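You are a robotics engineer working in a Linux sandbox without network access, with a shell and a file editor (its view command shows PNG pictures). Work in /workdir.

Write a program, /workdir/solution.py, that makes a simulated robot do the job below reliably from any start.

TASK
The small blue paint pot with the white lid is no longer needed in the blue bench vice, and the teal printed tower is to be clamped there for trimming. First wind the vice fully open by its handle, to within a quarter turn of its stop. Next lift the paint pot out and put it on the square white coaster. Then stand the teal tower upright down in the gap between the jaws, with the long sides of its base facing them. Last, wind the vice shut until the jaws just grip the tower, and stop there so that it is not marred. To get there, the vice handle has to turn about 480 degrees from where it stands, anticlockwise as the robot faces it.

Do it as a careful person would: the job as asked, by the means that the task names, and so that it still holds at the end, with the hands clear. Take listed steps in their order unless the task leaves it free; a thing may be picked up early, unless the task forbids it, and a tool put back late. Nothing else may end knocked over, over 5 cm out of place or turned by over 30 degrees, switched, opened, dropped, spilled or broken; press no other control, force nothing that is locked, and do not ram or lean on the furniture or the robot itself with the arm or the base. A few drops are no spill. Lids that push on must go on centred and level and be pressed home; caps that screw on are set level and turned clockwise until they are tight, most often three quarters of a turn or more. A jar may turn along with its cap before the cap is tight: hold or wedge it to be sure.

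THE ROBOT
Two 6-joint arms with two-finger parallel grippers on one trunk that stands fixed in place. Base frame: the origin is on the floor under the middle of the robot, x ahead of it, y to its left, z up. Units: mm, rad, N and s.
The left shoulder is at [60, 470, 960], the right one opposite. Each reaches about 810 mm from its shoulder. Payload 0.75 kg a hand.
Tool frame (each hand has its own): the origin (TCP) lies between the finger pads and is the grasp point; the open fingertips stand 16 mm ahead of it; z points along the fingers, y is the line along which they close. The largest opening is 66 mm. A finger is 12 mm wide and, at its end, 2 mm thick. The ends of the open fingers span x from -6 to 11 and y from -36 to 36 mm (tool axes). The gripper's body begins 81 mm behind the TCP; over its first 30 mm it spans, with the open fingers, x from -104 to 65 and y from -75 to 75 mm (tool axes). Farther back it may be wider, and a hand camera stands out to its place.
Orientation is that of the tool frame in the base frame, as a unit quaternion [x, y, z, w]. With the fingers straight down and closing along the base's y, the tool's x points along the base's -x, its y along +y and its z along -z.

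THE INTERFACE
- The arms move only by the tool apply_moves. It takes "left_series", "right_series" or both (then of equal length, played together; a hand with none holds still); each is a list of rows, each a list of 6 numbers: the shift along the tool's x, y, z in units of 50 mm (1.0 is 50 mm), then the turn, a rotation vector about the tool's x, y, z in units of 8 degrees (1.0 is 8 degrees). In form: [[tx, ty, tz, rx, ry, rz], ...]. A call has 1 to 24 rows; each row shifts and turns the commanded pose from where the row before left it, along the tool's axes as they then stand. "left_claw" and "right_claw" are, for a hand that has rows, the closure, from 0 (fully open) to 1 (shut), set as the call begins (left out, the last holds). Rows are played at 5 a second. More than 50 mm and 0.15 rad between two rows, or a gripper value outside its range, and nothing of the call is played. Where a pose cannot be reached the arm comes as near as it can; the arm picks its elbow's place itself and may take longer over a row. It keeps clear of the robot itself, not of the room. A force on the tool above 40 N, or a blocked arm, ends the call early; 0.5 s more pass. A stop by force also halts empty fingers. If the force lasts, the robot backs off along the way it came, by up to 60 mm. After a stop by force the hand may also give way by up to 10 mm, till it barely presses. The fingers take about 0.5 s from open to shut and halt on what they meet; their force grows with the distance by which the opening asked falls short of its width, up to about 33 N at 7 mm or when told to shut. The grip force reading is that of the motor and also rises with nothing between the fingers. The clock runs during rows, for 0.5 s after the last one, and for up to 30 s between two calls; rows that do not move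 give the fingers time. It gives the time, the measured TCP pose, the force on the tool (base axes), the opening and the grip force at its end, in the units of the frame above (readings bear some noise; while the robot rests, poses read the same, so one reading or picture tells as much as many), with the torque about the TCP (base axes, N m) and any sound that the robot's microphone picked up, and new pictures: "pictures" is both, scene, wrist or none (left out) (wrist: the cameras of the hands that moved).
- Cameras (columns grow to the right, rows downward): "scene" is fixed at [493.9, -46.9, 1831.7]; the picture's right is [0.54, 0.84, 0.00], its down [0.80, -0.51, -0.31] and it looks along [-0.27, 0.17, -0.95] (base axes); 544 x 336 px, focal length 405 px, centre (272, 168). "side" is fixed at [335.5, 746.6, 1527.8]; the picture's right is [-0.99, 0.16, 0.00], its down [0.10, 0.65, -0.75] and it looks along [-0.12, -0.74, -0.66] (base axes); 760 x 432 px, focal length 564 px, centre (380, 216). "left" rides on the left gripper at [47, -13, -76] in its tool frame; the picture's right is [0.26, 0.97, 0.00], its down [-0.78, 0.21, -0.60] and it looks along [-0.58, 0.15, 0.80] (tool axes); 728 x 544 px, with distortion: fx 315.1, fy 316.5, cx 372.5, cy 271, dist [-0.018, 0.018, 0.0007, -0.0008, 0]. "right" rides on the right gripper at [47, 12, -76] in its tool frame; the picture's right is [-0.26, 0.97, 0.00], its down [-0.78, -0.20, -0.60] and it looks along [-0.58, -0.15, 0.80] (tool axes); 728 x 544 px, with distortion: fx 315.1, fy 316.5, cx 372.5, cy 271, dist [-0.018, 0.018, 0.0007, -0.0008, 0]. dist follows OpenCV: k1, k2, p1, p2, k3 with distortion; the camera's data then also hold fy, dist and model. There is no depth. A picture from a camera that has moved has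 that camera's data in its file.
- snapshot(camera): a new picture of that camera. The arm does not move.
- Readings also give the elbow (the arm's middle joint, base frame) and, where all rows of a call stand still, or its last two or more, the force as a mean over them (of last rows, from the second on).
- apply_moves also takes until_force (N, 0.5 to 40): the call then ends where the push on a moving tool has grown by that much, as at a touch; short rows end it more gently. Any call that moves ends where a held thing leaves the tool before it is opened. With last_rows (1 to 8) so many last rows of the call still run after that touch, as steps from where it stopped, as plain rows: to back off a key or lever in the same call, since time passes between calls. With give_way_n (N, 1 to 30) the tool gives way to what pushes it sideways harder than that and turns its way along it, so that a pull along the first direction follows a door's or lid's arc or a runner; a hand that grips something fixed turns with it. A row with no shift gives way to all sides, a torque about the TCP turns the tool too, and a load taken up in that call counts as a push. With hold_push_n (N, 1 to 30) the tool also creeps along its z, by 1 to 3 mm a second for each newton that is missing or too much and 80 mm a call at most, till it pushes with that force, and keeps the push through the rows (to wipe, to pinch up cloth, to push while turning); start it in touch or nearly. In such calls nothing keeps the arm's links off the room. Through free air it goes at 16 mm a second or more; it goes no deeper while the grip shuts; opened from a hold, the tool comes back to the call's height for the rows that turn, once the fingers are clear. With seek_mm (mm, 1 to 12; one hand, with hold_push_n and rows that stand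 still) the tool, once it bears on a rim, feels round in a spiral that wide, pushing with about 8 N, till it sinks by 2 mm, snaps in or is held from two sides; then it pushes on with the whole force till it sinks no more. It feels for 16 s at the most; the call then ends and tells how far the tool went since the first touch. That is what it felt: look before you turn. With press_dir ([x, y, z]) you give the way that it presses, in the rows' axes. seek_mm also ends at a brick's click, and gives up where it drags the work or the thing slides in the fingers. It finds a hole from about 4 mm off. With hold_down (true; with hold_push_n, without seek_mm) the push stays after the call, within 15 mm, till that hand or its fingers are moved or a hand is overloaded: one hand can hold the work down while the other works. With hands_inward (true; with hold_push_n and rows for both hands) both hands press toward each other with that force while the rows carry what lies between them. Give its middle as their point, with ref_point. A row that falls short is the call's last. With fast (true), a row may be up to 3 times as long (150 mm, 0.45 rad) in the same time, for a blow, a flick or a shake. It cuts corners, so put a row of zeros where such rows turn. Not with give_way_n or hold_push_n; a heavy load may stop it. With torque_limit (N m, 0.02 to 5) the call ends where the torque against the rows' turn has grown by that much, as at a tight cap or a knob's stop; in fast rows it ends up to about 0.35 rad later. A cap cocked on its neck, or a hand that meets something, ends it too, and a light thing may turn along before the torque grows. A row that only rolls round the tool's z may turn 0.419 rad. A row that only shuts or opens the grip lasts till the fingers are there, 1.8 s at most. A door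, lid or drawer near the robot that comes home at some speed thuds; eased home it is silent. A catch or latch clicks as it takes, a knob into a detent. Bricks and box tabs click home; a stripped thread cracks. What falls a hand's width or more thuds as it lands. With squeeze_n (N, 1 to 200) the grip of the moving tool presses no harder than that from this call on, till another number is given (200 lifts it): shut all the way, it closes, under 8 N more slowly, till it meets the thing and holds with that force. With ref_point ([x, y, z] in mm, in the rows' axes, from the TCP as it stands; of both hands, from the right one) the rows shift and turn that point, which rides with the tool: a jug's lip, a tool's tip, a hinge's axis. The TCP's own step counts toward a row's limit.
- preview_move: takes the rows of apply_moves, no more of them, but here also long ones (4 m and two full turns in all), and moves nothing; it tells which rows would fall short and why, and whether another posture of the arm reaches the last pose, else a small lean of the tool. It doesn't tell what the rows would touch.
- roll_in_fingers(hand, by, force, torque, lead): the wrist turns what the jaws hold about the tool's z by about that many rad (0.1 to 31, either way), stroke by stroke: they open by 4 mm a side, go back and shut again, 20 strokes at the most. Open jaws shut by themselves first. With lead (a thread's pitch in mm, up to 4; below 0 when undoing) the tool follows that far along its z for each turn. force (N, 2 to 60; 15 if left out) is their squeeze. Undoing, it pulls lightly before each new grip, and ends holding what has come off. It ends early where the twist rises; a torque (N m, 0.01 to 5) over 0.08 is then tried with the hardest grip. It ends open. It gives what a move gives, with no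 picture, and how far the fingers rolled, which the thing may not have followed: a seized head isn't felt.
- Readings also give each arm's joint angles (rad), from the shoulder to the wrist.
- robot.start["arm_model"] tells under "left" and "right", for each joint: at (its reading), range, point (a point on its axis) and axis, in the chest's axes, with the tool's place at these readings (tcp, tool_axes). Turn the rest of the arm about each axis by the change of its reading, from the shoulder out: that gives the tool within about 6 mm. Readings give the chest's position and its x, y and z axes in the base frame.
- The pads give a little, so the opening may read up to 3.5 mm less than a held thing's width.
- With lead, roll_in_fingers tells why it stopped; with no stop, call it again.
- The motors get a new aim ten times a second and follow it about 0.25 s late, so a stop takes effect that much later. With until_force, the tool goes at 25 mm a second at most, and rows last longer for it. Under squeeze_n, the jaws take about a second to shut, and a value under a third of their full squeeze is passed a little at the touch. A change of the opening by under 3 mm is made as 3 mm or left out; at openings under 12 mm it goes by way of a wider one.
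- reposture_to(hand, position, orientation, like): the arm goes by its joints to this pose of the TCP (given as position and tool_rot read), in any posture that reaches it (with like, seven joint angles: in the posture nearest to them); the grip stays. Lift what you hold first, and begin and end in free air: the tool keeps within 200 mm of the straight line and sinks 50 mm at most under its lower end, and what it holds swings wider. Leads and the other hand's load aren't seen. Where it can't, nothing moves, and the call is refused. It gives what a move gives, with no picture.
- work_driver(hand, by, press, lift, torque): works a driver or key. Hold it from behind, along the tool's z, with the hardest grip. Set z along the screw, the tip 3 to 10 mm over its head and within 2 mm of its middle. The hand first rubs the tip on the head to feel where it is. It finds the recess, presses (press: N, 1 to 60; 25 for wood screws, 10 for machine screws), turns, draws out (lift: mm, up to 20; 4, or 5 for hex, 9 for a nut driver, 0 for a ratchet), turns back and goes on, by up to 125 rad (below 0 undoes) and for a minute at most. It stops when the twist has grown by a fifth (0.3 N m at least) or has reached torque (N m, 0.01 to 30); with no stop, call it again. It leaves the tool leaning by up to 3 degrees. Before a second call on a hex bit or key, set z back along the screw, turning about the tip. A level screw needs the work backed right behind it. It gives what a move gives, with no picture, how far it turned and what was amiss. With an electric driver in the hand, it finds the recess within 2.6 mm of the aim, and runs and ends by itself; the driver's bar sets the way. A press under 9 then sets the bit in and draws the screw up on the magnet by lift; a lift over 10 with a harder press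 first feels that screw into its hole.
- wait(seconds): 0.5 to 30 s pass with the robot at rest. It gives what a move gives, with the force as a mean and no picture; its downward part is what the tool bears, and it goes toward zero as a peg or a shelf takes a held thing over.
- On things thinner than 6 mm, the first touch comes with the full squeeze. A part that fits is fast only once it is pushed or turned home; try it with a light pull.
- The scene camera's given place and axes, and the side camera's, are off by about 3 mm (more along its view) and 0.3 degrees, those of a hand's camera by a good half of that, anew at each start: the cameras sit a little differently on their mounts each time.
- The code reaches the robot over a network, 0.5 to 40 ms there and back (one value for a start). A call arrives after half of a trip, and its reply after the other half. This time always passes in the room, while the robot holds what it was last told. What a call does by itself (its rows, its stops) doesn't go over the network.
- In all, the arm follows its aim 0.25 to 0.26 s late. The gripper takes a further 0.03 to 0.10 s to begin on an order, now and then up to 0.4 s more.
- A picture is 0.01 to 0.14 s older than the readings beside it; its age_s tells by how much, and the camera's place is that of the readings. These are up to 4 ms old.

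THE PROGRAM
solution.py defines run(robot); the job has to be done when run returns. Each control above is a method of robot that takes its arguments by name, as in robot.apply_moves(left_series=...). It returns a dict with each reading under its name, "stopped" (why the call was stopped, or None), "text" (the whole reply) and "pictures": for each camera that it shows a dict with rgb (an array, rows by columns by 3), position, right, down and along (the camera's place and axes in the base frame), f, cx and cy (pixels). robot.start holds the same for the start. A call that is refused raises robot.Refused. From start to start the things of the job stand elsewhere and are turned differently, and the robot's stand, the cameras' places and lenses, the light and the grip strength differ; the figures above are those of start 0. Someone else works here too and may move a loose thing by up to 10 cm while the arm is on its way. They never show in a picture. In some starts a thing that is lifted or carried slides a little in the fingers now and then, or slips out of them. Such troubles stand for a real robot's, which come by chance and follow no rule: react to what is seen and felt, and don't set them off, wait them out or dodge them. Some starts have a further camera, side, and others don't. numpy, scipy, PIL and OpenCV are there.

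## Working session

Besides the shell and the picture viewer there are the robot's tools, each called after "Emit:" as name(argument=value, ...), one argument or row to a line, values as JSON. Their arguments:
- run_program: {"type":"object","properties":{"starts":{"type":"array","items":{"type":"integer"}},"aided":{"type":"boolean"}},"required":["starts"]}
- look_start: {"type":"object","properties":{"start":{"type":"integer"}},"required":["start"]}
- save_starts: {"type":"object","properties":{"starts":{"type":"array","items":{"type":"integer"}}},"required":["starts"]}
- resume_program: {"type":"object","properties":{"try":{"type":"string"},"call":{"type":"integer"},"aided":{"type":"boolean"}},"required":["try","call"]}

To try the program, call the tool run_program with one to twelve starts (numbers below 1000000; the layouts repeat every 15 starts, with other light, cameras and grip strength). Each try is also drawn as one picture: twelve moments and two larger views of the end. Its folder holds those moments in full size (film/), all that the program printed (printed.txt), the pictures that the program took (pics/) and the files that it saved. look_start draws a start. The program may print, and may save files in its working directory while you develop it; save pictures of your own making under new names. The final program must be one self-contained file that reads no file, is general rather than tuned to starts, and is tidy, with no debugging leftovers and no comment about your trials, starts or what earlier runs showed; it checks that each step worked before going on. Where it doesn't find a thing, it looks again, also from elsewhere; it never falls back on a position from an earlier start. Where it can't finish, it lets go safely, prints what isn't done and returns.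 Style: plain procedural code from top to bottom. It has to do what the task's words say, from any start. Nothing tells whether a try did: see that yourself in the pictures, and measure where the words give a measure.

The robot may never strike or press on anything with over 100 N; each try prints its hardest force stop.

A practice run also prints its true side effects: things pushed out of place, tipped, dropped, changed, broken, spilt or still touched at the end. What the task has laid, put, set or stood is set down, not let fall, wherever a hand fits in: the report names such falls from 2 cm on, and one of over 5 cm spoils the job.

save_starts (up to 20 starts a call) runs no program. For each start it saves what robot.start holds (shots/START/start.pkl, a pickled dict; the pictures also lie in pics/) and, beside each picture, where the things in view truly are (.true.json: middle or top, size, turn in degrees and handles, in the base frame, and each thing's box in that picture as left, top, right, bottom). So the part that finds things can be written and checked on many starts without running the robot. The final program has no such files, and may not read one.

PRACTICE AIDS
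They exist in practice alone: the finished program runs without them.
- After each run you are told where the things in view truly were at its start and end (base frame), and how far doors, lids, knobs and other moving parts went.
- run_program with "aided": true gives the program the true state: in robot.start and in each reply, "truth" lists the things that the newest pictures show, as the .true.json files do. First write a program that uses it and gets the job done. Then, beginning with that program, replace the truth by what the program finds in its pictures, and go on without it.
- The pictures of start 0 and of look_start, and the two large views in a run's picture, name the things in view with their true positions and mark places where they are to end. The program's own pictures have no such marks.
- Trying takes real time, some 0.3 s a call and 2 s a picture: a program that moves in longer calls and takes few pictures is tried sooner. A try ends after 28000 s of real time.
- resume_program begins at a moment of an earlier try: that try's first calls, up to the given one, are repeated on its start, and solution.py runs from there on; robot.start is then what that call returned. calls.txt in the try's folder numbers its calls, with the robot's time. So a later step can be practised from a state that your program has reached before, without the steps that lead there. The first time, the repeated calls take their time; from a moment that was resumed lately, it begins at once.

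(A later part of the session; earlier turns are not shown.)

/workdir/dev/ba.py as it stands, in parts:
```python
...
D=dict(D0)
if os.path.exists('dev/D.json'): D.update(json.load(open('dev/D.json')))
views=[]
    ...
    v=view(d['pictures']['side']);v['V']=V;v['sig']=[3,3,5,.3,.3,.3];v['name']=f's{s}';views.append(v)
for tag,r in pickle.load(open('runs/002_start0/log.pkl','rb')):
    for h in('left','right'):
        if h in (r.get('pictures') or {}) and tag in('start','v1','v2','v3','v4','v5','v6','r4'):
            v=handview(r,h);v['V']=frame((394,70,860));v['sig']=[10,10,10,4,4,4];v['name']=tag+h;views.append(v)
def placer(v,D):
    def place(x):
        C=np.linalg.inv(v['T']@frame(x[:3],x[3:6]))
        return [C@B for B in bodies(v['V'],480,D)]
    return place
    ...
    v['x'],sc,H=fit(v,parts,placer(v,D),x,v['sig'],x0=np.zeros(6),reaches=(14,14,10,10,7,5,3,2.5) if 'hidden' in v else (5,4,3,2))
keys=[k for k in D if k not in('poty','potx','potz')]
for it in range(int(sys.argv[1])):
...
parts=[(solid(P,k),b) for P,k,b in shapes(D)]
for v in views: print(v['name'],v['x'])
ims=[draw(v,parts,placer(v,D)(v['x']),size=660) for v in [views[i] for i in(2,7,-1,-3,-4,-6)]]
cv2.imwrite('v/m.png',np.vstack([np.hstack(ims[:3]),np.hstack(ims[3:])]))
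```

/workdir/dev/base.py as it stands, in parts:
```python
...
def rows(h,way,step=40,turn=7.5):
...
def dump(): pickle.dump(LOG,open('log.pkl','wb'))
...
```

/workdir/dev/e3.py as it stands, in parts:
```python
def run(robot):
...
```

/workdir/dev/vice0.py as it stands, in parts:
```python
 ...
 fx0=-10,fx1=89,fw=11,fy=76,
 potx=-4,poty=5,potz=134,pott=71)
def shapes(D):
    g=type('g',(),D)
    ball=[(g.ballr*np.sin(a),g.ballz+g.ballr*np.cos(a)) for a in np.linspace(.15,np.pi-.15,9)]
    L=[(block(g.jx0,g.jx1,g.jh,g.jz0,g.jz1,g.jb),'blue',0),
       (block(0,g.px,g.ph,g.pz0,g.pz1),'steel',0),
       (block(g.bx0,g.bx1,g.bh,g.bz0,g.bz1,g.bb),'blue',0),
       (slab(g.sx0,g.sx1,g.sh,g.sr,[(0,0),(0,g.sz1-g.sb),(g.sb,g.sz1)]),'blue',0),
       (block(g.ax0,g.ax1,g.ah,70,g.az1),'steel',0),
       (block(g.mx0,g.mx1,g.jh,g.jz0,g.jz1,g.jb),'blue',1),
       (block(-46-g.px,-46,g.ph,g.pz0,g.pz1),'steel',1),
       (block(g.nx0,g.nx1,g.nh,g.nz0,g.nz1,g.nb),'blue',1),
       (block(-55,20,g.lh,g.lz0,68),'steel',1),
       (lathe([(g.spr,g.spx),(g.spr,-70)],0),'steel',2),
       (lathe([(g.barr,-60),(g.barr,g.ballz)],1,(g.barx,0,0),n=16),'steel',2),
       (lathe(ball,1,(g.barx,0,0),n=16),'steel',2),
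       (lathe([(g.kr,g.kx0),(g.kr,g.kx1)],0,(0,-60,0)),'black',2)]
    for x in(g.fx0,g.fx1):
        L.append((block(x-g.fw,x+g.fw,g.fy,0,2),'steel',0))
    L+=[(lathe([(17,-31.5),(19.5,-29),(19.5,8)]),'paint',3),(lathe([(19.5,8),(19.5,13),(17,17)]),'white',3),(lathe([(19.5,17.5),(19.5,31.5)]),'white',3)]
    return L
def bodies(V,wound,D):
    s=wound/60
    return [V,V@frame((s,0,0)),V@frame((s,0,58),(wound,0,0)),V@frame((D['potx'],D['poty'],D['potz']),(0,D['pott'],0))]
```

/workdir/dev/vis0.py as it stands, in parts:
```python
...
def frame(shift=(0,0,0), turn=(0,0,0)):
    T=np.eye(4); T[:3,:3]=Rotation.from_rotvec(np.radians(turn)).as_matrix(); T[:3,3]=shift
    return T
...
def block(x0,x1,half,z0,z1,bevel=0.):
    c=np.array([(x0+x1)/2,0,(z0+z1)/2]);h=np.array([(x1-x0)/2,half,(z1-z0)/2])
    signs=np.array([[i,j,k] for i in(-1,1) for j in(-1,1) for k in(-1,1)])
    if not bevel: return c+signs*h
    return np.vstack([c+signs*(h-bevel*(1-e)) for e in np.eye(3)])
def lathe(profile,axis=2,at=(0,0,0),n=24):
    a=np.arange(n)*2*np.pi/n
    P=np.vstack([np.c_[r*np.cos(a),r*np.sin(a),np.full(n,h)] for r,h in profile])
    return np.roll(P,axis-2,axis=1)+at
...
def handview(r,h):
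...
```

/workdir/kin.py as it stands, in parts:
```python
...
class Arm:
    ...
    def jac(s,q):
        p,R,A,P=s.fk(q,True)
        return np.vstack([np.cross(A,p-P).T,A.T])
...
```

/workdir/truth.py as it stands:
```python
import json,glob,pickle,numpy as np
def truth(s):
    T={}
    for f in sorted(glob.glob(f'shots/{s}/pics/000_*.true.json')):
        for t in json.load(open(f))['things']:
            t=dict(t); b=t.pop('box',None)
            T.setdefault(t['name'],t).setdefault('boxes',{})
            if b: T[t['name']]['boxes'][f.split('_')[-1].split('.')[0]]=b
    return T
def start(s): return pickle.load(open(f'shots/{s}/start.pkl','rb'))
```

Emit:
run_program(
  starts=[0,5],
  aided=true,
)

```text
start 0: the program ran to its end; ended at 79 s after 34 calls; force stops 0; side effects: none; picture: runs/006_start0/film.png
truly, at the start (base frame, mm): vice handle middle [268.0, 76.0, 907.0], turned to 480.0 degrees (shut 0.0, open 2400.0); settled paint pot middle [390.0, 75.0, 994.0], turned -179.0 degrees; blank coaster middle [430.0, 260.0, 863.0], turned 180.0 degrees; stringy test tower middle [430.0, -140.0, 899.0], turned -90.0 degrees; bench vice jaw gap top [375.0, 70.0, 928.0], turned -90.0 degrees; vice jaw middle [369.0, 70.0, 928.0], slid to 8.0 (shut 0.0, open 40.0); pencil middle [590.0, 290.0, 864.0], turned -50.0 degrees; extrusion offcut middle [600.0, 0.0, 870.0], turned 180.0 degrees; tarnished brass gear middle [400.0, -330.0, 867.0], turned 180.0 degrees; rough wood offcut middle [430.0, 500.0, 877.0], turned 180.0 degrees; polishing tumbler power switch middle [548.0, -285.0, 910.0], turned to -0.0 degrees (shut 0.0, open 44.0); wall hook middle [609.0, -130.0, 868.0], turned -106.0 degrees
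truly, at the end (base frame, mm): vice handle middle [268.0, 76.0, 907.0], turned to 480.0 degrees (shut 0.0, open 2400.0); settled paint pot middle [390.0, 75.0, 994.0], turned -179.0 degrees; blank coaster middle [430.0, 260.0, 863.0], turned 180.0 degrees; stringy test tower middle [430.0, -140.0, 899.0], turned -90.0 degrees; bench vice jaw gap top [375.0, 70.0, 928.0], turned -90.0 degrees; vice jaw middle [369.0, 70.0, 928.0], slid to 8.0 (shut 0.0, open 40.0); extrusion offcut middle [600.0, 0.0, 870.0], turned 180.0 degrees; wall hook middle [609.0, -130.0, 868.0], turned -106.0 degrees; rough wood offcut middle [430.0, 500.0, 877.0], turned 180.0 degrees; tarnished brass gear middle [400.0, -330.0, 867.0], turned 180.0 degrees; polishing tumbler power switch middle [548.0, -285.0, 910.0], turned to -0.0 degrees (shut 0.0, open 44.0); polishing tumbler timer dial middle [555.0, -338.0, 911.0], turned to 0.0 degrees (shut 0.0, open 120.0)
truly, parts that move: vice handle turns from 0 (shut) to 2400 (open) degrees: 480 at the start, 480 to 480 on the way, 480 at the end; vice jaw slides from 0 (shut) to 40 (open) mm: 8 at the start, 8 to 8 on the way, 8 at the end; polishing tumbler power switch turns from 0 (shut) to 44 (open) degrees: -0 at the start, -0 to -0 on the way, -0 at the end; polishing tumbler timer dial turns from 0 (shut) to 120 (open) degrees: 0 at the start, 0 to 0 on the way, 0 at the end; polishing tumbler start button slides from 0 (shut) to 4 (open) mm: -0 at the start, -0 to -0 on the way, -0 at the end; drill bench second drawer slides from 0 (shut) to 340 (open) mm: 0 at the start, 0 to 0 on the way, 0 at the end; drill bench third drawer slides from 0 (shut) to 340 (open) mm: 0 at the start, 0 to 0 on the way, 0 at the end
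[-0.1 -0.   0. ] F [-14.8  10.8  -8. ] w 66.0 0.1 
v12 left t=35.3 p [ 336.   225.  1031.3] err [ 2.   0.1 -2.2] rot [ 0.1  0.4 -0.4] F [13.6 -5.9  2.3] w 66.0 0.0 
v13 left t=37.3 p [ 357.2  120.7 1046.2] err [-0.6  0.9  2.3] rot [-0.2 -0.2 -0.1] F [-13.1  14.1  -9.5] w 66.0 0.1 
v14 left t=38.8 p [ 317.1  172.6 1083.7] err [ 3.1 -1.1 -5.7] rot [ 0.7  0.3 -0.5] F [ 10.9 -13.1   8.7] w 66.0 0.0 
v15 left t=40.8 p [ 398.6  106.3 1068.3] err [-2.3  1.8  1.9] rot [-0.3  0.2 -0.3] F [-18.1  19.7 -13. ] w 66.0 0.0 
away left t=42.9 p [ 233.7  327.  1149.4] err [ 3.7 -3.  -0.6] rot [-0.2 -0.3 -0.5] F [ 7.9 -7.2  9.1] w 66.0 0.1 
v0 right t=45.9 p [ 264.1   28.2 1056.8] err [ 1.4 -4.6  3.4] rot [ 0.3  0.1 -0.1] F [ -4.8 -19.1  -5.3] w 66.0 0.0 
v1 right t=47.8 p [ 262.1   87.8 1033.3] err [ 0.7 -2.5  6. ] rot [0.1 0.  0.2] F [ -1.7 -28.6  -5.2] w 66.0 0.0 
v2 right t=51.1 p [ 358.7  -19.5 1087.3] err [-4.  -3.   5.8] rot [ 0.7 -0.   0. ] F [-16.  -20.1 -12.8] w 66.0 0.1 
v3 right t=54.3 p [ 273.5   64.3 1038.6] err [-1.3 -1.6  5.1] rot [ 0.5 -0.3  0.3] F [ -2.3 -14.9  -3.4] w 66.0 0.0 
v4 right t=56.0 p [ 235.6   29.1 1069.9] err [  0.7   1.8 -13.8] rot [-1.5  0.1  0.1] F [-2.5 -3.5 -8.6] w 66.0 0.0 
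v5 right t=57.4 p [ 268.1   40.7 1082.2] err [ -2.6   3.1 -15.1] rot [-1.5  0.7  0.2] F [ 7.8 30.9 11.5] w 66.0 0.0 
v6 right t=59.6 p [ 316.4   -0.6 1014.6] err [ -0.8   3.4 -11. ] rot [-1.1  0.6 -0.1] F [ 9.5 18.6  3.1] w 66.0 0.0 
v7 right t=61.5 p [ 292.3   29.6 1045.4] err [-1.6 -1.6  5.8] rot [ 0.2 -0.2  0.4] F [ -8.1 -24.3  -9.6] w 66.0 0.1 
v8 right t=63.7 p [ 263.2   33.5 1043.2] err [ 0.   2.5 -4.1] rot [-0.5  0.1  0.1] F [ 2.5 12.2  1.7] w 66.0 0.0 
v9 right t=66.8 p [ 364.8  -49.4 1082.7] err [-1.5 -2.   5. ] rot [ 0.7 -0.1  0.1] F [-12.6 -13.   -8.1] w 66.0 0.1 
v10 right t=68.4 p [ 281.6  -21.6 1083.2] err [ 1.  -2.5  6. ] rot [ 0.4 -0.3  0.2] F [ -8.9 -17.9  -8.3] w 66.0 0.1 
v11 right t=70.8 p [ 332.2   32.7 1031.9] err [ 0.2 -3.1  5.1] rot [0.6 0.  0.2] F [ -8.9 -22.1  -7.9] w 66.0 0.1 
v12 right t=72.1 p [ 339.6   68.8 1049.1] err [-1.4 -3.8  4.1] rot [ 0.1 -0.  -0. ] F [ -6.9 -17.8  -4. ] w 66.0 0.1 
v13 right t=74.3 p [ 353.4  -66.9 1037.5] err [  1.1   2.3 -10.1] rot [-0.5  1.   0.3] F [10.8 13.5  1.7] w 66.0 0.0 
v14 right t=76.6 p [ 213.    28.6 1046.3] err [-2.8 -3.4  5.1] rot [ 0.3 -0.3  0.2] F [ -1.1 -17.8  -6.2] w 66.0 0.1 
v15 right t=79.4 p [ 332.4  -35.3 1090. ] err [-1.5 -1.8  6.4] rot [ 0.5 -0.1  0.1] F [-14.8 -19.9 -12.5] w 66.0 0.0

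start 5: the program ran to its end; ended at 75 s after 34 calls; force stops 0; side effects: none; picture: runs/006_start5/film.png
truly, at the start (base frame, mm): vice handle middle [218.0, 27.0, 907.0], turned to 480.0 degrees (shut 0.0, open 2400.0); settled paint pot middle [340.0, 25.0, 994.0], turned -179.0 degrees; blank coaster middle [380.0, 210.0, 863.0], turned 180.0 degrees; stringy test tower middle [380.0, -190.0, 899.0], turned -90.0 degrees; bench vice jaw gap top [325.0, 20.0, 928.0], turned -90.0 degrees; vice jaw middle [319.0, 20.0, 928.0], slid to 8.0 (shut 0.0, open 40.0); extrusion offcut middle [550.0, -50.0, 870.0], turned 180.0 degrees; wall hook middle [558.0, -180.0, 868.0], turned -106.0 degrees; pencil middle [540.0, 240.0, 864.0], turned -50.0 degrees; polishing tumbler power switch middle [498.0, -335.0, 910.0], turned to -0.0 degrees (shut 0.0, open 44.0); tarnished brass gear middle [350.0, -380.0, 867.0], turned 180.0 degrees; rough wood offcut middle [380.0, 450.0, 877.0], turned 180.0 degrees; polishing tumbler timer dial middle [505.0, -388.0, 911.0], turned to 0.0 degrees (shut 0.0, open 120.0)
truly, at the end (base frame, mm): vice handle middle [218.0, 27.0, 907.0], turned to 480.0 degrees (shut 0.0, open 2400.0); settled paint pot middle [340.0, 25.0, 994.0], turned -179.0 degrees; blank coaster middle [380.0, 210.0, 863.0], turned 180.0 degrees; stringy test tower middle [380.0, -190.0, 899.0], turned -90.0 degrees; vice jaw middle [319.0, 20.0, 928.0], slid to 8.0 (shut 0.0, open 40.0); rough wood offcut middle [380.0, 450.0, 877.0], turned 180.0 degrees; extrusion offcut middle [550.0, -50.0, 870.0], turned 180.0 degrees; wall hook middle [558.0, -180.0, 868.0], turned -106.0 degrees; tarnished brass gear middle [350.0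, -380.0, 867.0], turned 180.0 degrees; polishing tumbler power switch middle [498.0, -335.0, 910.0], turned to -0.0 degrees (shut 0.0, open 44.0); pencil middle [540.0, 240.0, 864.0], turned -50.0 degrees
truly, parts that move: vice handle turns from 0 (shut) to 2400 (open) degrees: 480 at the start, 480 to 480 on the way, 480 at the end; vice jaw slides from 0 (shut) to 40 (open) mm: 8 at the start, 8 to 8 on the way, 8 at the end; polishing tumbler power switch turns from 0 (shut) to 44 (open) degrees: -0 at the start, -0 to -0 on the way, -0 at the end; polishing tumbler timer dial turns from 0 (shut) to 120 (open) degrees: 0 at the start, 0 to 0 on the way, 0 at the end; polishing tumbler start button slides from 0 (shut) to 4 (open) mm: -0 at the start, -0 to -0 on the way, -0 at the end; polishing tumbler lid turns from 0 (shut) to 100 (open) degrees: -0 at the start, -0 to -0 on the way, -0 at the end; drill bench second drawer slides from 0 (shut) to 340 (open) mm: 0 at the start, 0 to 0 on the way, 0 at the end; drill bench third drawer slides from 0 (shut) to 340 (open) mm: 0 at the start, 0 to 0 on the way, 0 at the end
ot [ 0.3  0.2 -0.4] F [10.1 -8.5  3.6] w 65.9 0.0 
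v12 left t=33.8 p [ 308.7   72.6 1046. ] err [0.9 2.8 2.1] rot [-0.5 -0.4  0.2] F [-9.4 15.  -9.4] w 65.9 0.0 
v13 left t=35.3 p [ 266.4  122.6 1084.6] err [ 2.4 -1.1 -4.8] rot [ 0.8  0.5 -0.1] F [  9.7 -11.8   6.9] w 65.9 0.0 
v14 left t=37.3 p [ 348.8   54.4 1068.7] err [-2.1 -0.1  2.3] rot [-0.2 -0.1 -0.4] F [-15.1  21.5 -13.3] w 65.9 0.0 
v15 left t=39.0 p [ 205.1   38.7 1043.4] err [ 0.7 -2.9 -8.7] rot [ 1.  -0.2  0.1] F [  3.  -17.2   4.7] w 65.9 0.1 
away left t=41.2 p [ 230.7  327.8 1144.4] err [ 0.7 -2.2 -5.6] rot [ 0.1  0.2 -0.3] F [ 0.3 -1.2 -9.1] w 65.9 0.0 
v0 right t=44.1 p [ 211.6   37.7 1029.6] err [ 0.2 -2.6  2.3] rot [ 0.2 -0.1 -0. ] F [  0.9 -20.9  -5.1] w 65.9 0.0 
v1 right t=47.4 p [ 306.9  -25.5 1083.2] err [-1.6 -0.2  4.1] rot [ 0.4 -0.5 -0.3] F [-15.2 -25.4 -15.9] w 65.9 0.0 
v2 right t=48.8 p [ 253.9   -8.5 1030.8] err [  1.    1.4 -12.7] rot [-1.7  0.4  0. ] F [12.  24.7  8.2] w 65.9 0.1 
v3 right t=50.4 p [ 269.    -6.4 1107.3] err [  2.    2.9 -16.2] rot [-1.6  0.5  0.2] F [ 0.2 -0.9 -9. ] w 65.9 0.0 
v4 right t=52.5 p [ 312.   -47.7 1076.1] err [ 0.6  2.4 -4.4] rot [-0.3 -0.2 -0.4] F [ 6.5 11.1  5.3] w 65.9 0.1 
v5 right t=53.9 p [ 313.   -64.5 1071.5] err [  0.3   2.  -10. ] rot [-1.2  0.5  0.4] F [12.4 18.6  8.4] w 65.9 0.1 
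v6 right t=57.1 p [ 224.9   13.8 1036.5] err [ 0.1 -2.1  3. ] rot [ 0.3 -0.4  0.2] F [ -0.8 -20.6  -8.2] w 65.9 0.2 
v7 right t=58.8 p [ 182.5  -19.7 1068.6] err [ -2.4   3.  -15.1] rot [-1.9 -0.3 -0.2] F [-0.1  0.3 -9.4] w 65.9 0.2 
v8 right t=60.3 p [ 293.7    5.8 1058. ] err [-2.9 -0.5  3.3] rot [ 0.1 -0.5 -0.1] F [-11.5 -21.  -10.8] w 65.9 0.1 
v9 right t=61.7 p [ 249.1   16.4 1090.8] err [ 0.  -2.   4.1] rot [ 0.1 -0.2  0.1] F [ -7.7 -27.4 -15.4] w 65.9 0.0 
v10 right t=63.0 p [ 220.1   -9.2 1086.2] err [ -0.6   3.2 -11.1] rot [-1.5  0.1 -0. ] F [ 4.6 23.   9.4] w 65.9 0.0 
v11 right t=66.4 p [ 286.2    8.4 1057.3] err [-1.8 -0.4  4.1] rot [ 0.3 -0.4 -0.1] F [-13.2 -24.7 -11.2] w 65.9 0.2 
v12 right t=69.5 p [ 279.2   -7.8 1041.6] err [  1.5   2.  -13.3] rot [-1.4  0.5  0. ] F [12.8 26.1  9. ] w 65.9 0.1 
v13 right t=71.1 p [ 283.7    2.2 1087.9] err [-1.9 -0.2  3.9] rot [ 0.4 -0.4  0. ] F [-11.1 -21.7 -11.3] w 65.9 0.0 
v14 right t=73.1 p [ 266.1  -52.3 1017.5] err [-1.1  1.7 -8.1] rot [-1.3  0.4  0. ] F [ 5.5 15.3  2.5] w 65.9 0.1 
v15 right t=75.0 p [ 243.7  -22.3 1042.8] err [-0.2 -3.5  3.2] rot [ 0.1 -0.5 -0.1] F [ -5.4 -18.7  -7.7] w 65.9 0.0
```

```bash
cd /workdir; python3 - <<'E'
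import re
s=open('dev/ba.py').read()
a=s.index("for tag,r in pickle.load");b=s.index("def placer")
s=s[:a]+'''for run,V0 in(('002_start0',(394,70,860)),('006_start0',(394,70,860)),('006_start5',(344,20,860))):
  for tag,r in pickle.load(open(f'runs/{run}/log.pkl','rb')):
    for h in('left','right'):
        if h in (r.get('pictures') or {}) and (tag in('v1','v2','v3','v4','v5','v6','r4') or run[2]=='6' and tag!='start'):
            v=handview(r,h);v['V']=frame(V0);v['sig']=[10,10,10,4,4,4];v['name']=run+tag+h;v['r']={k:x for k,x in r.items() if k!='pictures'};v['h']=h;v['run']=run;views.append(v)
'''+s[b:]
s=s.replace("for v in views: print(v['name'],v['x'])","pickle.dump([{k:v[k] for k in('x','T','tool','r','h','run','name')} for v in views if 'h' in v],open('dev/poses.pkl','wb'))")
s=s.replace("[views[i] for i in(2,7,-1,-3,-4,-6)]","[views[i] for i in map(int,sys.argv[2:])]")
s=s.replace("handview(r,h);","handview(r,h);v['tone']=v['tone'];")
open('dev/ba.py','w').write(s)
s=open('dev/vice0.py').read()
s=s.replace("(block(0,g.px,g.ph,g.pz0,g.pz1),'steel',0)","(block(0,g.px,g.ph,g.pz0,g.pz1),'steel',0)")
open('dev/vice0.py','w').write(s)
import json
D=json.load(open('dev/D.json'));D.update(jx0=4,jx1=32,mx1=-50,mx0=-74,jb=6,jh=50,jz1=115,jz0=68,px=4,nx1=-50);json.dump(D,open('dev/D.json','w'))
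E
time python3 dev/ba.py 7 38 40 42 44 47 51
```

```text
0 2.049630521871063
1 1.317244939345484
2 0.8422328396545657
3 0.8448015994690113
4 0.5377052771687926
5 0.33346043822902816
6 0.20597830303749146
{'jx0': 4.2, 'jx1': 32.1, 'jh': 49.6, 'jz0': 65.0, 'jz1': 114.8, 'jb': 5.1, 'px': 3.3, 'ph': 49.7, 'pz0': 71.1, 'pz1': 115.7, 'bx0': 4.2, 'bx1': 114.4, 'bh': 31.6, 'bz0': 15.7, 'bz1': 69.8, 'bb': 7.0, 'sx0': -34.6, 'sx1': 103.6, 'sh': 54.5, 'sr': 24.9, 'sz1': 16.4, 'sb': 5.1, 'ax0': 42.4, 'ax1': 104.6, 'ah': 24.9, 'az1': 82.8, 'mx1': -45.0, 'mx0': -71.0, 'nx0': -76.0, 'nx1': -45.9, 'nh': 29.9, 'nz0': 24.9, 'nz1': 69.7, 'nb': 5.2, 'lh': 16.3, 'lz0': 38.5, 'spr': 9.9, 'spx': -156.2, 'barx': -146.2, 'barr': 4.9, 'ballz': 59.8, 'ballr': 8.0, 'kr': 8.8, 'kx0': -191.3, 'kx1': -141.8, 'fx0': -15.3, 'fx1': 84.2, 'fw': 11.8, 'fy': 78.2, 'potx': -4, 'poty': 5, 'potz': 134, 'pott': 74.0}
real	0m52.008s
user	1m41.362s
sys	0m0.703s
```

View /workdir/v/m.png

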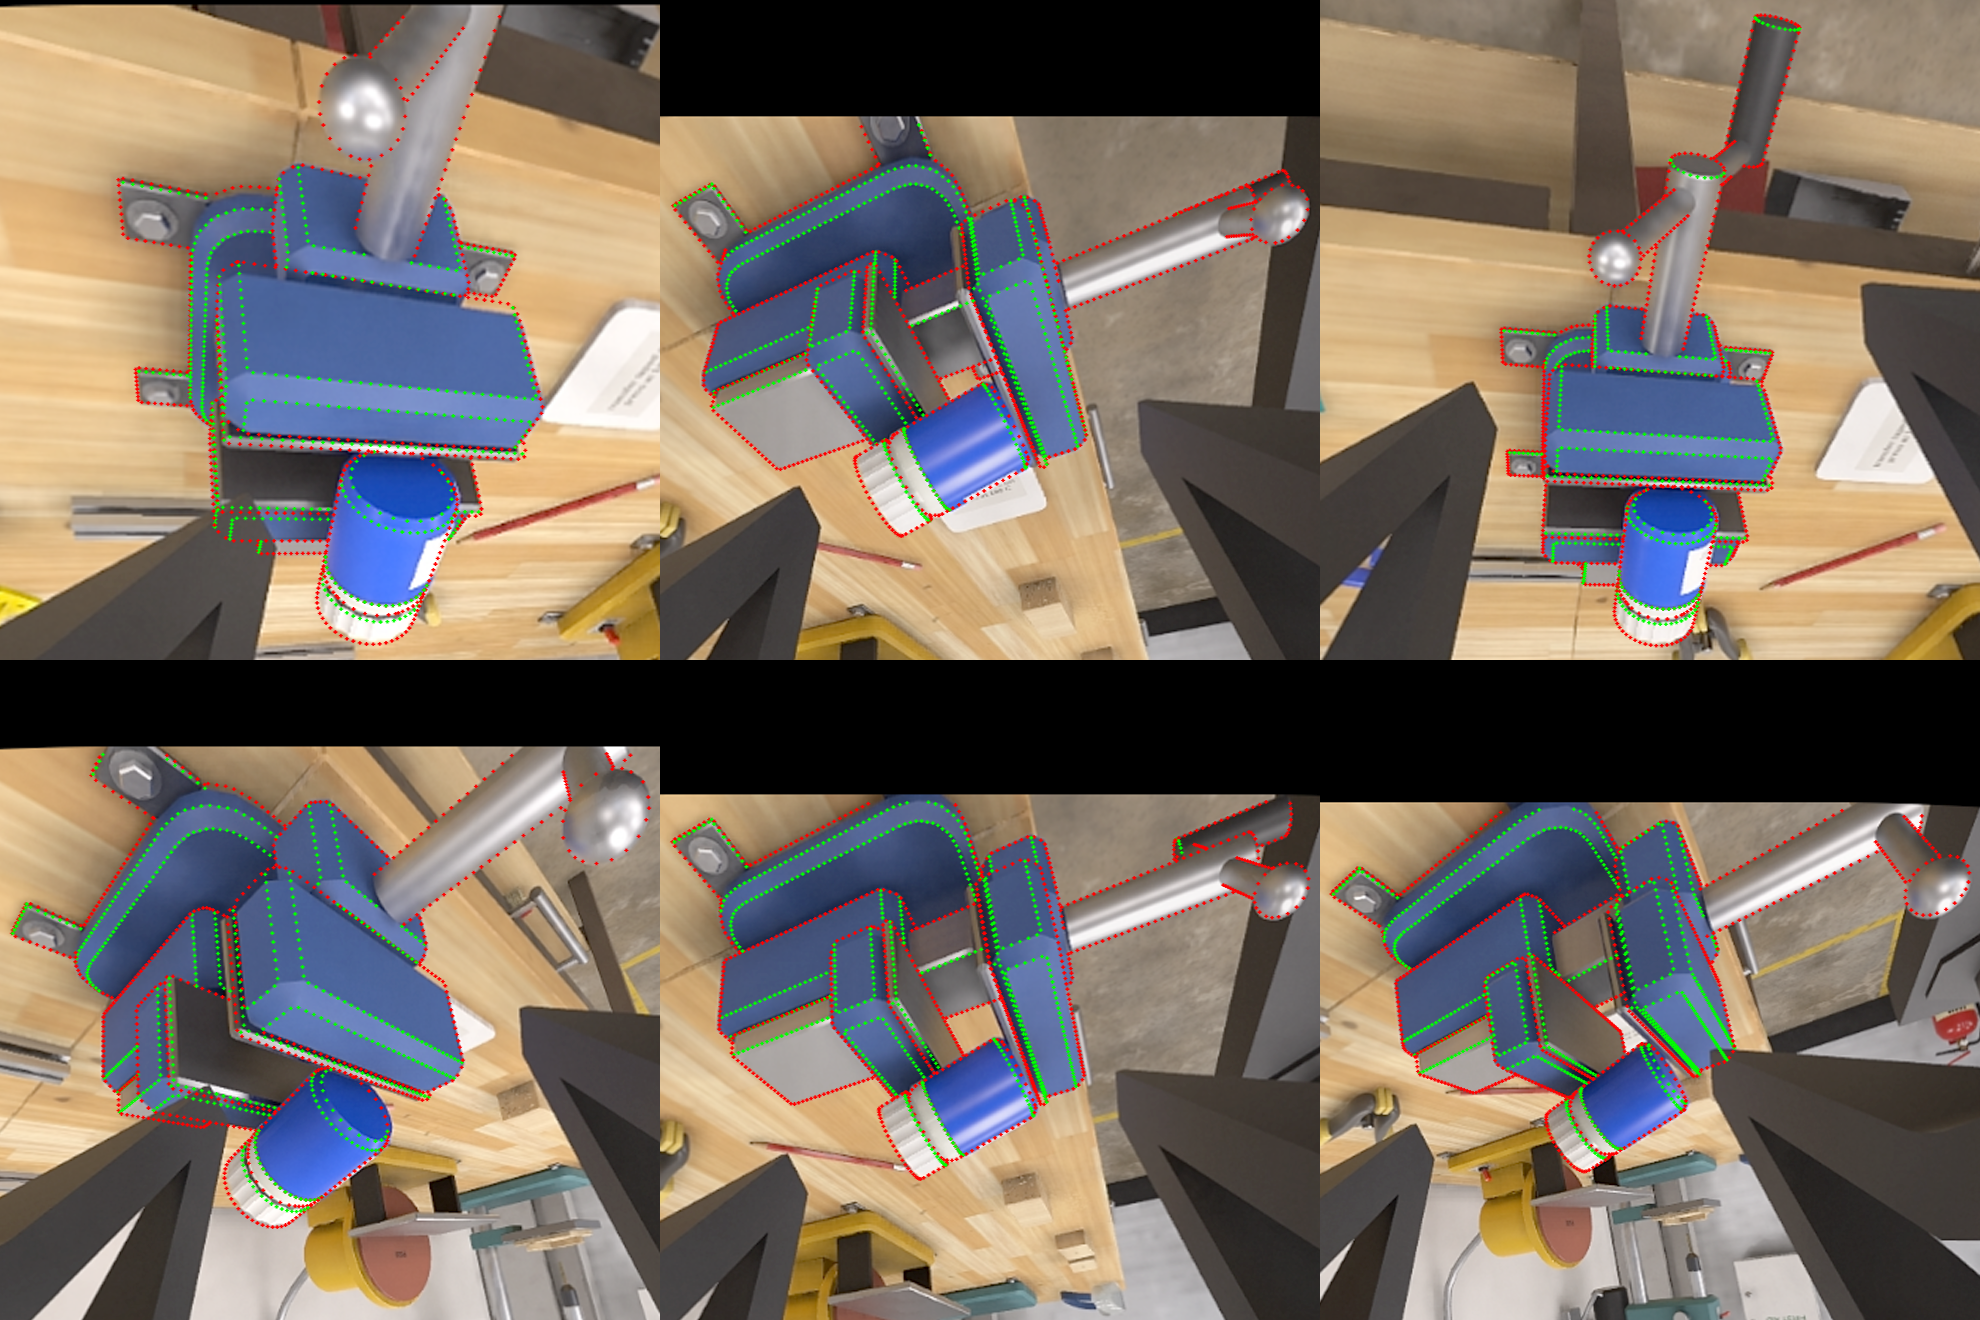

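```bash
cd /workdir; python3 - <<'E'
s=open('dev/vice0.py').read()
s=s.replace("(block(-46-g.px,-46,g.ph,g.pz0,g.pz1),'steel',1)","(block(-g.gap-g.px,-g.gap,g.ph,g.pz0,g.pz1),'steel',1)")
s=s.replace("(block(0,g.px,g.ph,g.pz0,g.pz1),'steel',0)","(block(g.p0,g.p0+g.px,g.ph,g.pz0,g.pz1),'steel',0)")
s=s.replace("(block(g.mx0,g.mx1,g.jh,g.jz0,g.jz1,g.jb)","(block(g.mx0,g.mx1,g.jh,g.mz0,g.mz1,g.mb)")
s=s.replace("potx=-4,","gap=42,p0=0,mz0=70,mz1=115,mb=6,r0=16.5,h0=-28.5,r1=19.5,h1=8,h2=13,r2=17,h3=17.5,r3=19.5,h4=31.5,hb=-31.5,potyaw=0,potx=-4,")
s=s.replace("lathe([(17,-31.5),(19.5,-29),(19.5,8)])","lathe([(g.r0,g.hb),(g.r1,g.h0),(g.r1,g.h1)])").replace("lathe([(19.5,8),(19.5,13),(17,17)])","lathe([(g.r1,g.h1),(g.r1,g.h2),(g.r2,g.h3)])").replace("lathe([(19.5,17.5),(19.5,31.5)])","lathe([(g.r3,g.h3),(g.r3,g.h4)])")
s=s.replace("(0,D['pott'],0))]","(0,0,D['potyaw']))@frame((0,0,0),(0,D['pott'],0))]")
open('dev/vice0.py','w').write(s)
s=open('dev/ba.py').read()
s=s.replace("if k not in('poty','potx','potz')","if k not in('hb','barx')")
open('dev/ba.py','w').write(s)
import json
D=json.load(open('dev/D.json'));D.update(jb=6,jz0=70,mx1=-46,px=4);json.dump(D,open('dev/D.json','w'))
E
time python3 dev/ba.py 7 38 40 42 44 47 51
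cat > dev/kinfit.py <<'E'
import sys;sys.path+=['/workdir','/workdir/dev']
from kin import *
from vis0 import frame
import pickle
from scipy.optimize import least_squares
np.set_printoptions(precision=1,suppress=True,linewidth=200)
P=pickle.load(open('dev/poses.pkl','rb'))
for run,s in(('006_start0',0),('006_start5',5)):
  for h in('left','right'):
    a=Arm(start(s),h);rows=[]
    for v in P:
        if v['run']==run and v['h']==h:
            Tt=v['T']@frame(v['x'][:3],v['x'][3:])@np.linalg.inv(v['T'])@v['tool']
            e=np.r_[Tt[:3,3]-v['tool'][:3,3],Rot.from_matrix(Tt[:3,:3]@v['tool'][:3,:3].T).as_rotvec()]
            q=np.array(v['r'][h+'_joint angles'])[a.idx];J=a.jac(q)
            dq=np.linalg.solve(J,e)
            rows.append((q,J,e,v['tool'][:3,:3],dq))
            if h=='left' and s==0 or h=='right' and s==5: print(np.degrees(q).round(0),'dp',e[:3],'dr',np.degrees(e[3:]),'dq',np.degrees(dq))
    W=np.array([1,1,1,150,150,150.])
    def test(name,F,sig):
        A=np.vstack([F(r)*W[:,None] for r in rows]);b=np.hstack([r[2]*W for r in rows])
        x=np.linalg.solve(A.T@A+np.diag(1/np.array(sig,float)**2),A.T@b);R=(b-A@x).reshape(-1,6)/W
        print(run,h,name,'rms mm',R[:,:3].std(0),'deg',np.degrees(R[:,3:].std(0)),'x',np.degrees(x[:6]),x[6:])
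    test('const',lambda r:np.eye(6),[100]*6)
    test('joint',lambda r:r[1],[1]*6)
    test('joint+tool',lambda r:np.c_[r[1],np.vstack([r[3],np.zeros((3,3))])],[1]*6+[10]*3)
    test('joint+tool+base',lambda r:np.c_[r[1],np.vstack([r[3],np.zeros((3,3))]),np.eye(6)[:,:3]],[1]*6+[10]*6)
E
python3 dev/kinfit.py
```

```text
0 1.2009983952807959
1 0.6146068161584063
2 0.8614214947935023
3 0.9275625820743243
4 0.4587398266613589
5 0.27881157777153803
6 0.15007580986242372
{'jx0': 3.9, 'jx1': 32.5, 'jh': 49.8, 'jz0': 68.6, 'jz1': 113.9, 'jb': 5.1, 'px': 3.1, 'ph': 49.8, 'pz0': 70.0, 'pz1': 114.3, 'bx0': 4.3, 'bx1': 114.2, 'bh': 31.6, 'bz0': 15.6, 'bz1': 69.6, 'bb': 7.0, 'sx0': -34.9, 'sx1': 103.3, 'sh': 54.5, 'sr': 25.0, 'sz1': 16.2, 'sb': 5.1, 'ax0': 42.1, 'ax1': 104.3, 'ah': 25.0, 'az1': 82.5, 'mx1': -44.8, 'mx0': -70.9, 'nx0': -76.1, 'nx1': -46.0, 'nh': 29.9, 'nz0': 24.8, 'nz1': 69.8, 'nb': 5.2, 'lh': 16.4, 'lz0': 38.4, 'spr': 9.9, 'spx': -156.4, 'barx': -146.2, 'barr': 5.0, 'ballz': 60.2, 'ballr': 8.0, 'kr': 8.8, 'kx0': -191.7, 'kx1': -142.0, 'fx0': -15.7, 'fx1': 83.7, 'fw': 11.8, 'fy': 78.2, 'gap': 42.1, 'p0': 0.5, 'mz0': 69.3, 'mz1': 115.0, 'mb': 5.3, 'r0': 17.9, 'h0': -28.6, 'r1': 20.3, 'h1': 9.3, 'h2': 14.7, 'r2': 17.2, 'h3': 19.1, 'r3': 19.7, 'h4': 32.2, 'hb': -31.5, 'potyaw': 0.3, 'potx': -5.5, 'poty': 5.0, 'potz': 133.0, 'pott': 74.4}
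[ 43.  17.  65.  11.  91. -59.] dp [-2.1 -2.7  6.7] dr [-4.6  1.6 -4. ] dq [-1.7 -0.8  0.6  5.1 -0.8 -5.4]
[ 69.  -3. 106. -31.  53.  56.] dp [-3.1  5.8 -1.4] dr [ 0.4  2.7 -1.8] dq [-1.5 -1.1  0.5  4.8 -0.2 -5.2]
[ 56.  17.  64.  -0.  98. -24.] dp [-3.5 -2.7  4.2] dr [-3.4  3.7 -4.3] dq [-1.7 -0.4 -0.2  5.1 -0.1 -5.2]
[ 31. -27. 134.  45.  43. -67.] dp [ 5.1  2.8 13.4] dr [-3.2 -1.7 -0.4] dq [-2.9 -1.1 -0.1  5.   1.2 -5.8]
[ 69.  26.  48. -15. 104.  78.] dp [-4.4  2.9  0.8] dr [-1.   4.4 -4.7] dq [-1.5 -1.4  1.4  4.9 -0.5 -4.9]
[ 71.  13.  75. -18.  85.  65.] dp [-5.9  3.2 -0.3] dr [-0.5  4.1 -3.7] dq [-1.4 -1.2  0.9  4.7 -0.4 -5.1]
[ 49.  43.  21.   5. 116.  80.] dp [-2.4  4.4  3.9] dr [-3.7  2.8 -5.4] dq [-1.9 -5.5 10.   4.8 -5.1 -5.6]
[ 76. -11. 113. -38.  54.  63.] dp [-3.6  6.3 -3.1] dr [ 1.2  2.7 -1.4] dq [-1.2 -1.   0.3  4.7  0.2 -4.9]
[ 79.  26.  66. -38.  94.  98.] dp [-4.5  7.5 -5.7] dr [ 1.3  5.7 -2.6] dq [-1.3 -1.7  1.8  4.9 -0.7 -4.6]
[ 75.  18.  74. -27.  86.  81.] dp [-5.4  5.3 -2.9] dr [ 0.4  4.7 -3.1] dq [-1.4 -1.4  1.2  4.8 -0.5 -4.9]
[ 72.  19.  69. -27.  88.  83.] dp [-4.8  4.5 -3.2] dr [ 0.5  5.  -3.1] dq [-1.5 -0.9  0.6  4.9  0.2 -5. ]
[ 36.  10.  83.  15.  76. -53.] dp [ 0.1 -2.1  8.2] dr [-4.5  0.6 -3.1] dq [-1.9 -0.7  0.3  5.1 -0.5 -5.7]
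[ 22. -14. 123.  51.  53. -83.] dp [ 8.5  2.1 15.1] dr [-3.4 -2.5 -0.2] dq [-2.3 -0.5 -0.6  4.2  0.9 -4.8]
[ 47.  12.  78.   7.  79. -34.] dp [-1.6 -2.6  6.1] dr [-3.8  1.8 -3.5] dq [-1.7 -0.6  0.1  5.  -0.4 -5.4]
[ 45.  -6.  95.   8.  72. -24.] dp [-2.4 -2.2  7.6] dr [-3.3  1.2 -3.3] dq [-1.9 -0.7 -0.1  5.  -0.  -5.6]
[ 47.  28.  49.  -0. 100.   6.] dp [-1.4  0.4  2.8] dr [-3.6  2.7 -4.6] dq [-1.8 -1.   1.2  4.9 -1.  -5.3]
006_start0 left const rms mm [3.7 3.5 5.9] deg [2.1 2.2 1.5] x [-112.8  118.4  186.7   -2.     2.5   -3.1] []
006_start0 left joint rms mm [1.9 1.5 1.5] deg [0.2 0.1 0.1] x [-1.7 -0.8  0.3  5.  -0.2 -5.3] []
006_start0 left joint+tool rms mm [0.5 1.1 1.5] deg [0.2 0.1 0.1] x [-1.5 -0.6  0.4  4.9 -0.3 -5.1] [-0.5  2.6 -2.3]
006_start0 left joint+tool+base rms mm [0.3 0.5 0.5] deg [0.2 0.1 0.1] x [-1.5  0.1 -0.5  4.8 -0.3 -5.1] [-2.   1.8 -2.2 -3.3  4.3 -0.4]
006_start0 right const rms mm [3.9 2.1 1.8] deg [0.4 0.8 1.3] x [-548.5  685.3  198.5    3.    -1.4    1.2] []
006_start0 right joint rms mm [0.9 1.6 1.1] deg [0.3 0.3 0.2] x [ 1.4 -0.9  1.4 -0.1 -3.9  0.9] []
006_start0 right joint+tool rms mm [0.7 1.2 0.9] deg [0.3 0.3 0.1] x [ 1.2 -0.5  0.6 -0.1 -3.6  0.6] [ 3.   0.6 -0.1]
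006_start0 right joint+tool+base rms mm [0.3 0.3 0.4] deg [0.1 0.1 0.1] x [ 0.1  0.3 -0.2  0.1 -3.8 -0.4] [  0.7  -0.3   0.3 -12.9  -0.3   1.3]
006_start5 left const rms mm [0.6 1.3 1.3] deg [0.8 0.6 0.4] x [-56.4  14.6  25.8   0.8   0.4  -1.8] []
006_start5 left joint rms mm [0.7 1.2 0.6] deg [0.1 0.2 0.1] x [-0.2  0.1 -0.3  0.8  0.5 -2.4] []
006_start5 left joint+tool rms mm [0.4 0.5 0.6] deg [0.1 0.1 0.1] x [-0.2  0.3  0.   0.8  0.3 -2.3] [-1.7  0.4 -3. ]
006_start5 left joint+tool+base rms mm [0.3 0.4 0.4] deg [0.1 0.1 0.1] x [-0.2  0.5 -0.1  0.8  0.2 -2.4] [-2.1  0.3 -2.9 -1.3  1.1  0.6]
[ 90.  28.  70. -50.  80.  92.] dp [-4.4  7.4  4.9] dr [ 0.7 -2.   1.4] dq [ 1.   0.5 -0.7 -2.1 -0.4  0.3]
[ 61.  35.  34.   0. 109. -15.] dp [-0.3  7.2 -2. ] dr [-0.7 -1.5 -0.5] dq [ 1.1  2.2 -3.6 -1.8  1.2  0.9]
[67. 25. 60. -0. 89.  1.] dp [-0.4  6.8 -2. ] dr [-0.5 -1.8  0.3] dq [ 1.1  1.3 -1.7 -1.9  0.2  0.7]
[68. 23. 49. -6. 94. 19.] dp [ 0.1  6.3 -0.1] dr [-0.1 -1.8 -0.2] dq [ 1.   1.1 -1.5 -1.9 -0.1  0.7]
[ 57.  22.  56.   4.  93. -29.] dp [-0.7  6.3 -2.2] dr [-0.7 -1.5 -0.2] dq [ 1.2  1.  -1.2 -1.9 -0.1  1. ]
[ 55.  13.  72.   8.  80. -29.] dp [-0.4  5.7 -1.8] dr [-0.8 -1.5  0.1] dq [ 1.2  0.8 -0.9 -1.9 -0.3  0.9]
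[ 83.  22.  70. -33.  79.  78.] dp [-1.9  6.3  2.7] dr [ 0.5 -2.2  0.9] dq [ 1.   0.5 -0.5 -2.2 -0.6  0.6]
[ 79.  19.  64. -10.  93.  55.] dp [ 0.3  5.3 -0. ] dr [ 0.3 -2.   0.3] dq [ 0.9  0.6 -0.6 -1.9 -0.6  0.4]
[66. 34. 41. -5. 98. 33.] dp [ 0.4  5.7 -1.1] dr [-0.3 -1.8 -0.2] dq [ 0.9  1.2 -1.7 -1.9  0.1  0.6]
[ 72.  34.  35.  -8. 104.  45.] dp [-0.1  5.5 -0.2] dr [-0.  -1.9 -0.3] dq [ 0.9  1.3 -2.  -2.   0.2  0.5]
[ 78.  17.  65. -19.  86.  54.] dp [-0.1  6.   1.9] dr [ 0.4 -1.9  0.2] dq [ 0.9  0.7 -1.  -1.9 -0.4  0.6]
[ 64.  43.  23.   1. 112. -42.] dp [-2.5  6.6 -2.7] dr [-0.3 -1.5 -0.6] dq [ 1.1  1.8 -3.  -1.6  0.7  1.1]
[67. 29. 52. -5. 94. 37.] dp [ 0.4  5.4 -1.3] dr [-0.3 -2.   0. ] dq [ 1.   0.8 -1.  -2.  -0.3  0.6]
[ 65.  40.  22.  -2. 113.  20.] dp [-0.1  6.3 -1.4] dr [-0.4 -1.5 -0.6] dq [ 0.9  3.2 -5.8 -1.8  2.2  0.6]
[ 65.   1. 103.  -4.  42.   7.] dp [-2.9  6.9  0.5] dr [-0.1 -1.7  0.8] dq [ 1.4  0.6 -0.5 -2.4 -0.6  1.4]
[ 73.  16.  74. -12.  78.  45.] dp [0.2 5.8 0.1] dr [ 0.2 -2.   0.5] dq [ 0.9  0.6 -0.5 -1.9 -0.8  0.6]
006_start5 right const rms mm [1.4 0.6 2. ] deg [0.4 0.2 0.6] x [-43.7 355.8 -17.   -0.1  -1.8   0.1] []
006_start5 right joint rms mm [1.  0.9 0.6] deg [0.1 0.2 0.1] x [ 1.   0.7 -0.8 -2.  -0.5  0.7] []
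006_start5 right joint+tool rms mm [0.3 0.3 0.3] deg [0.1 0.2 0.1] x [ 1.1  0.4 -0.1 -2.  -0.7  0.8] [-2.4  0.3 -0.5]
006_start5 right joint+tool+base rms mm [0.3 0.3 0.3] deg [0.1 0.2 0.1] x [ 1.   0.3  0.  -2.  -0.7  0.7] [-2.3 -0.  -0.2 -0.8  0.9  0.1]
real	0m51.304s
user	1m40.610s
sys	0m0.491s
```

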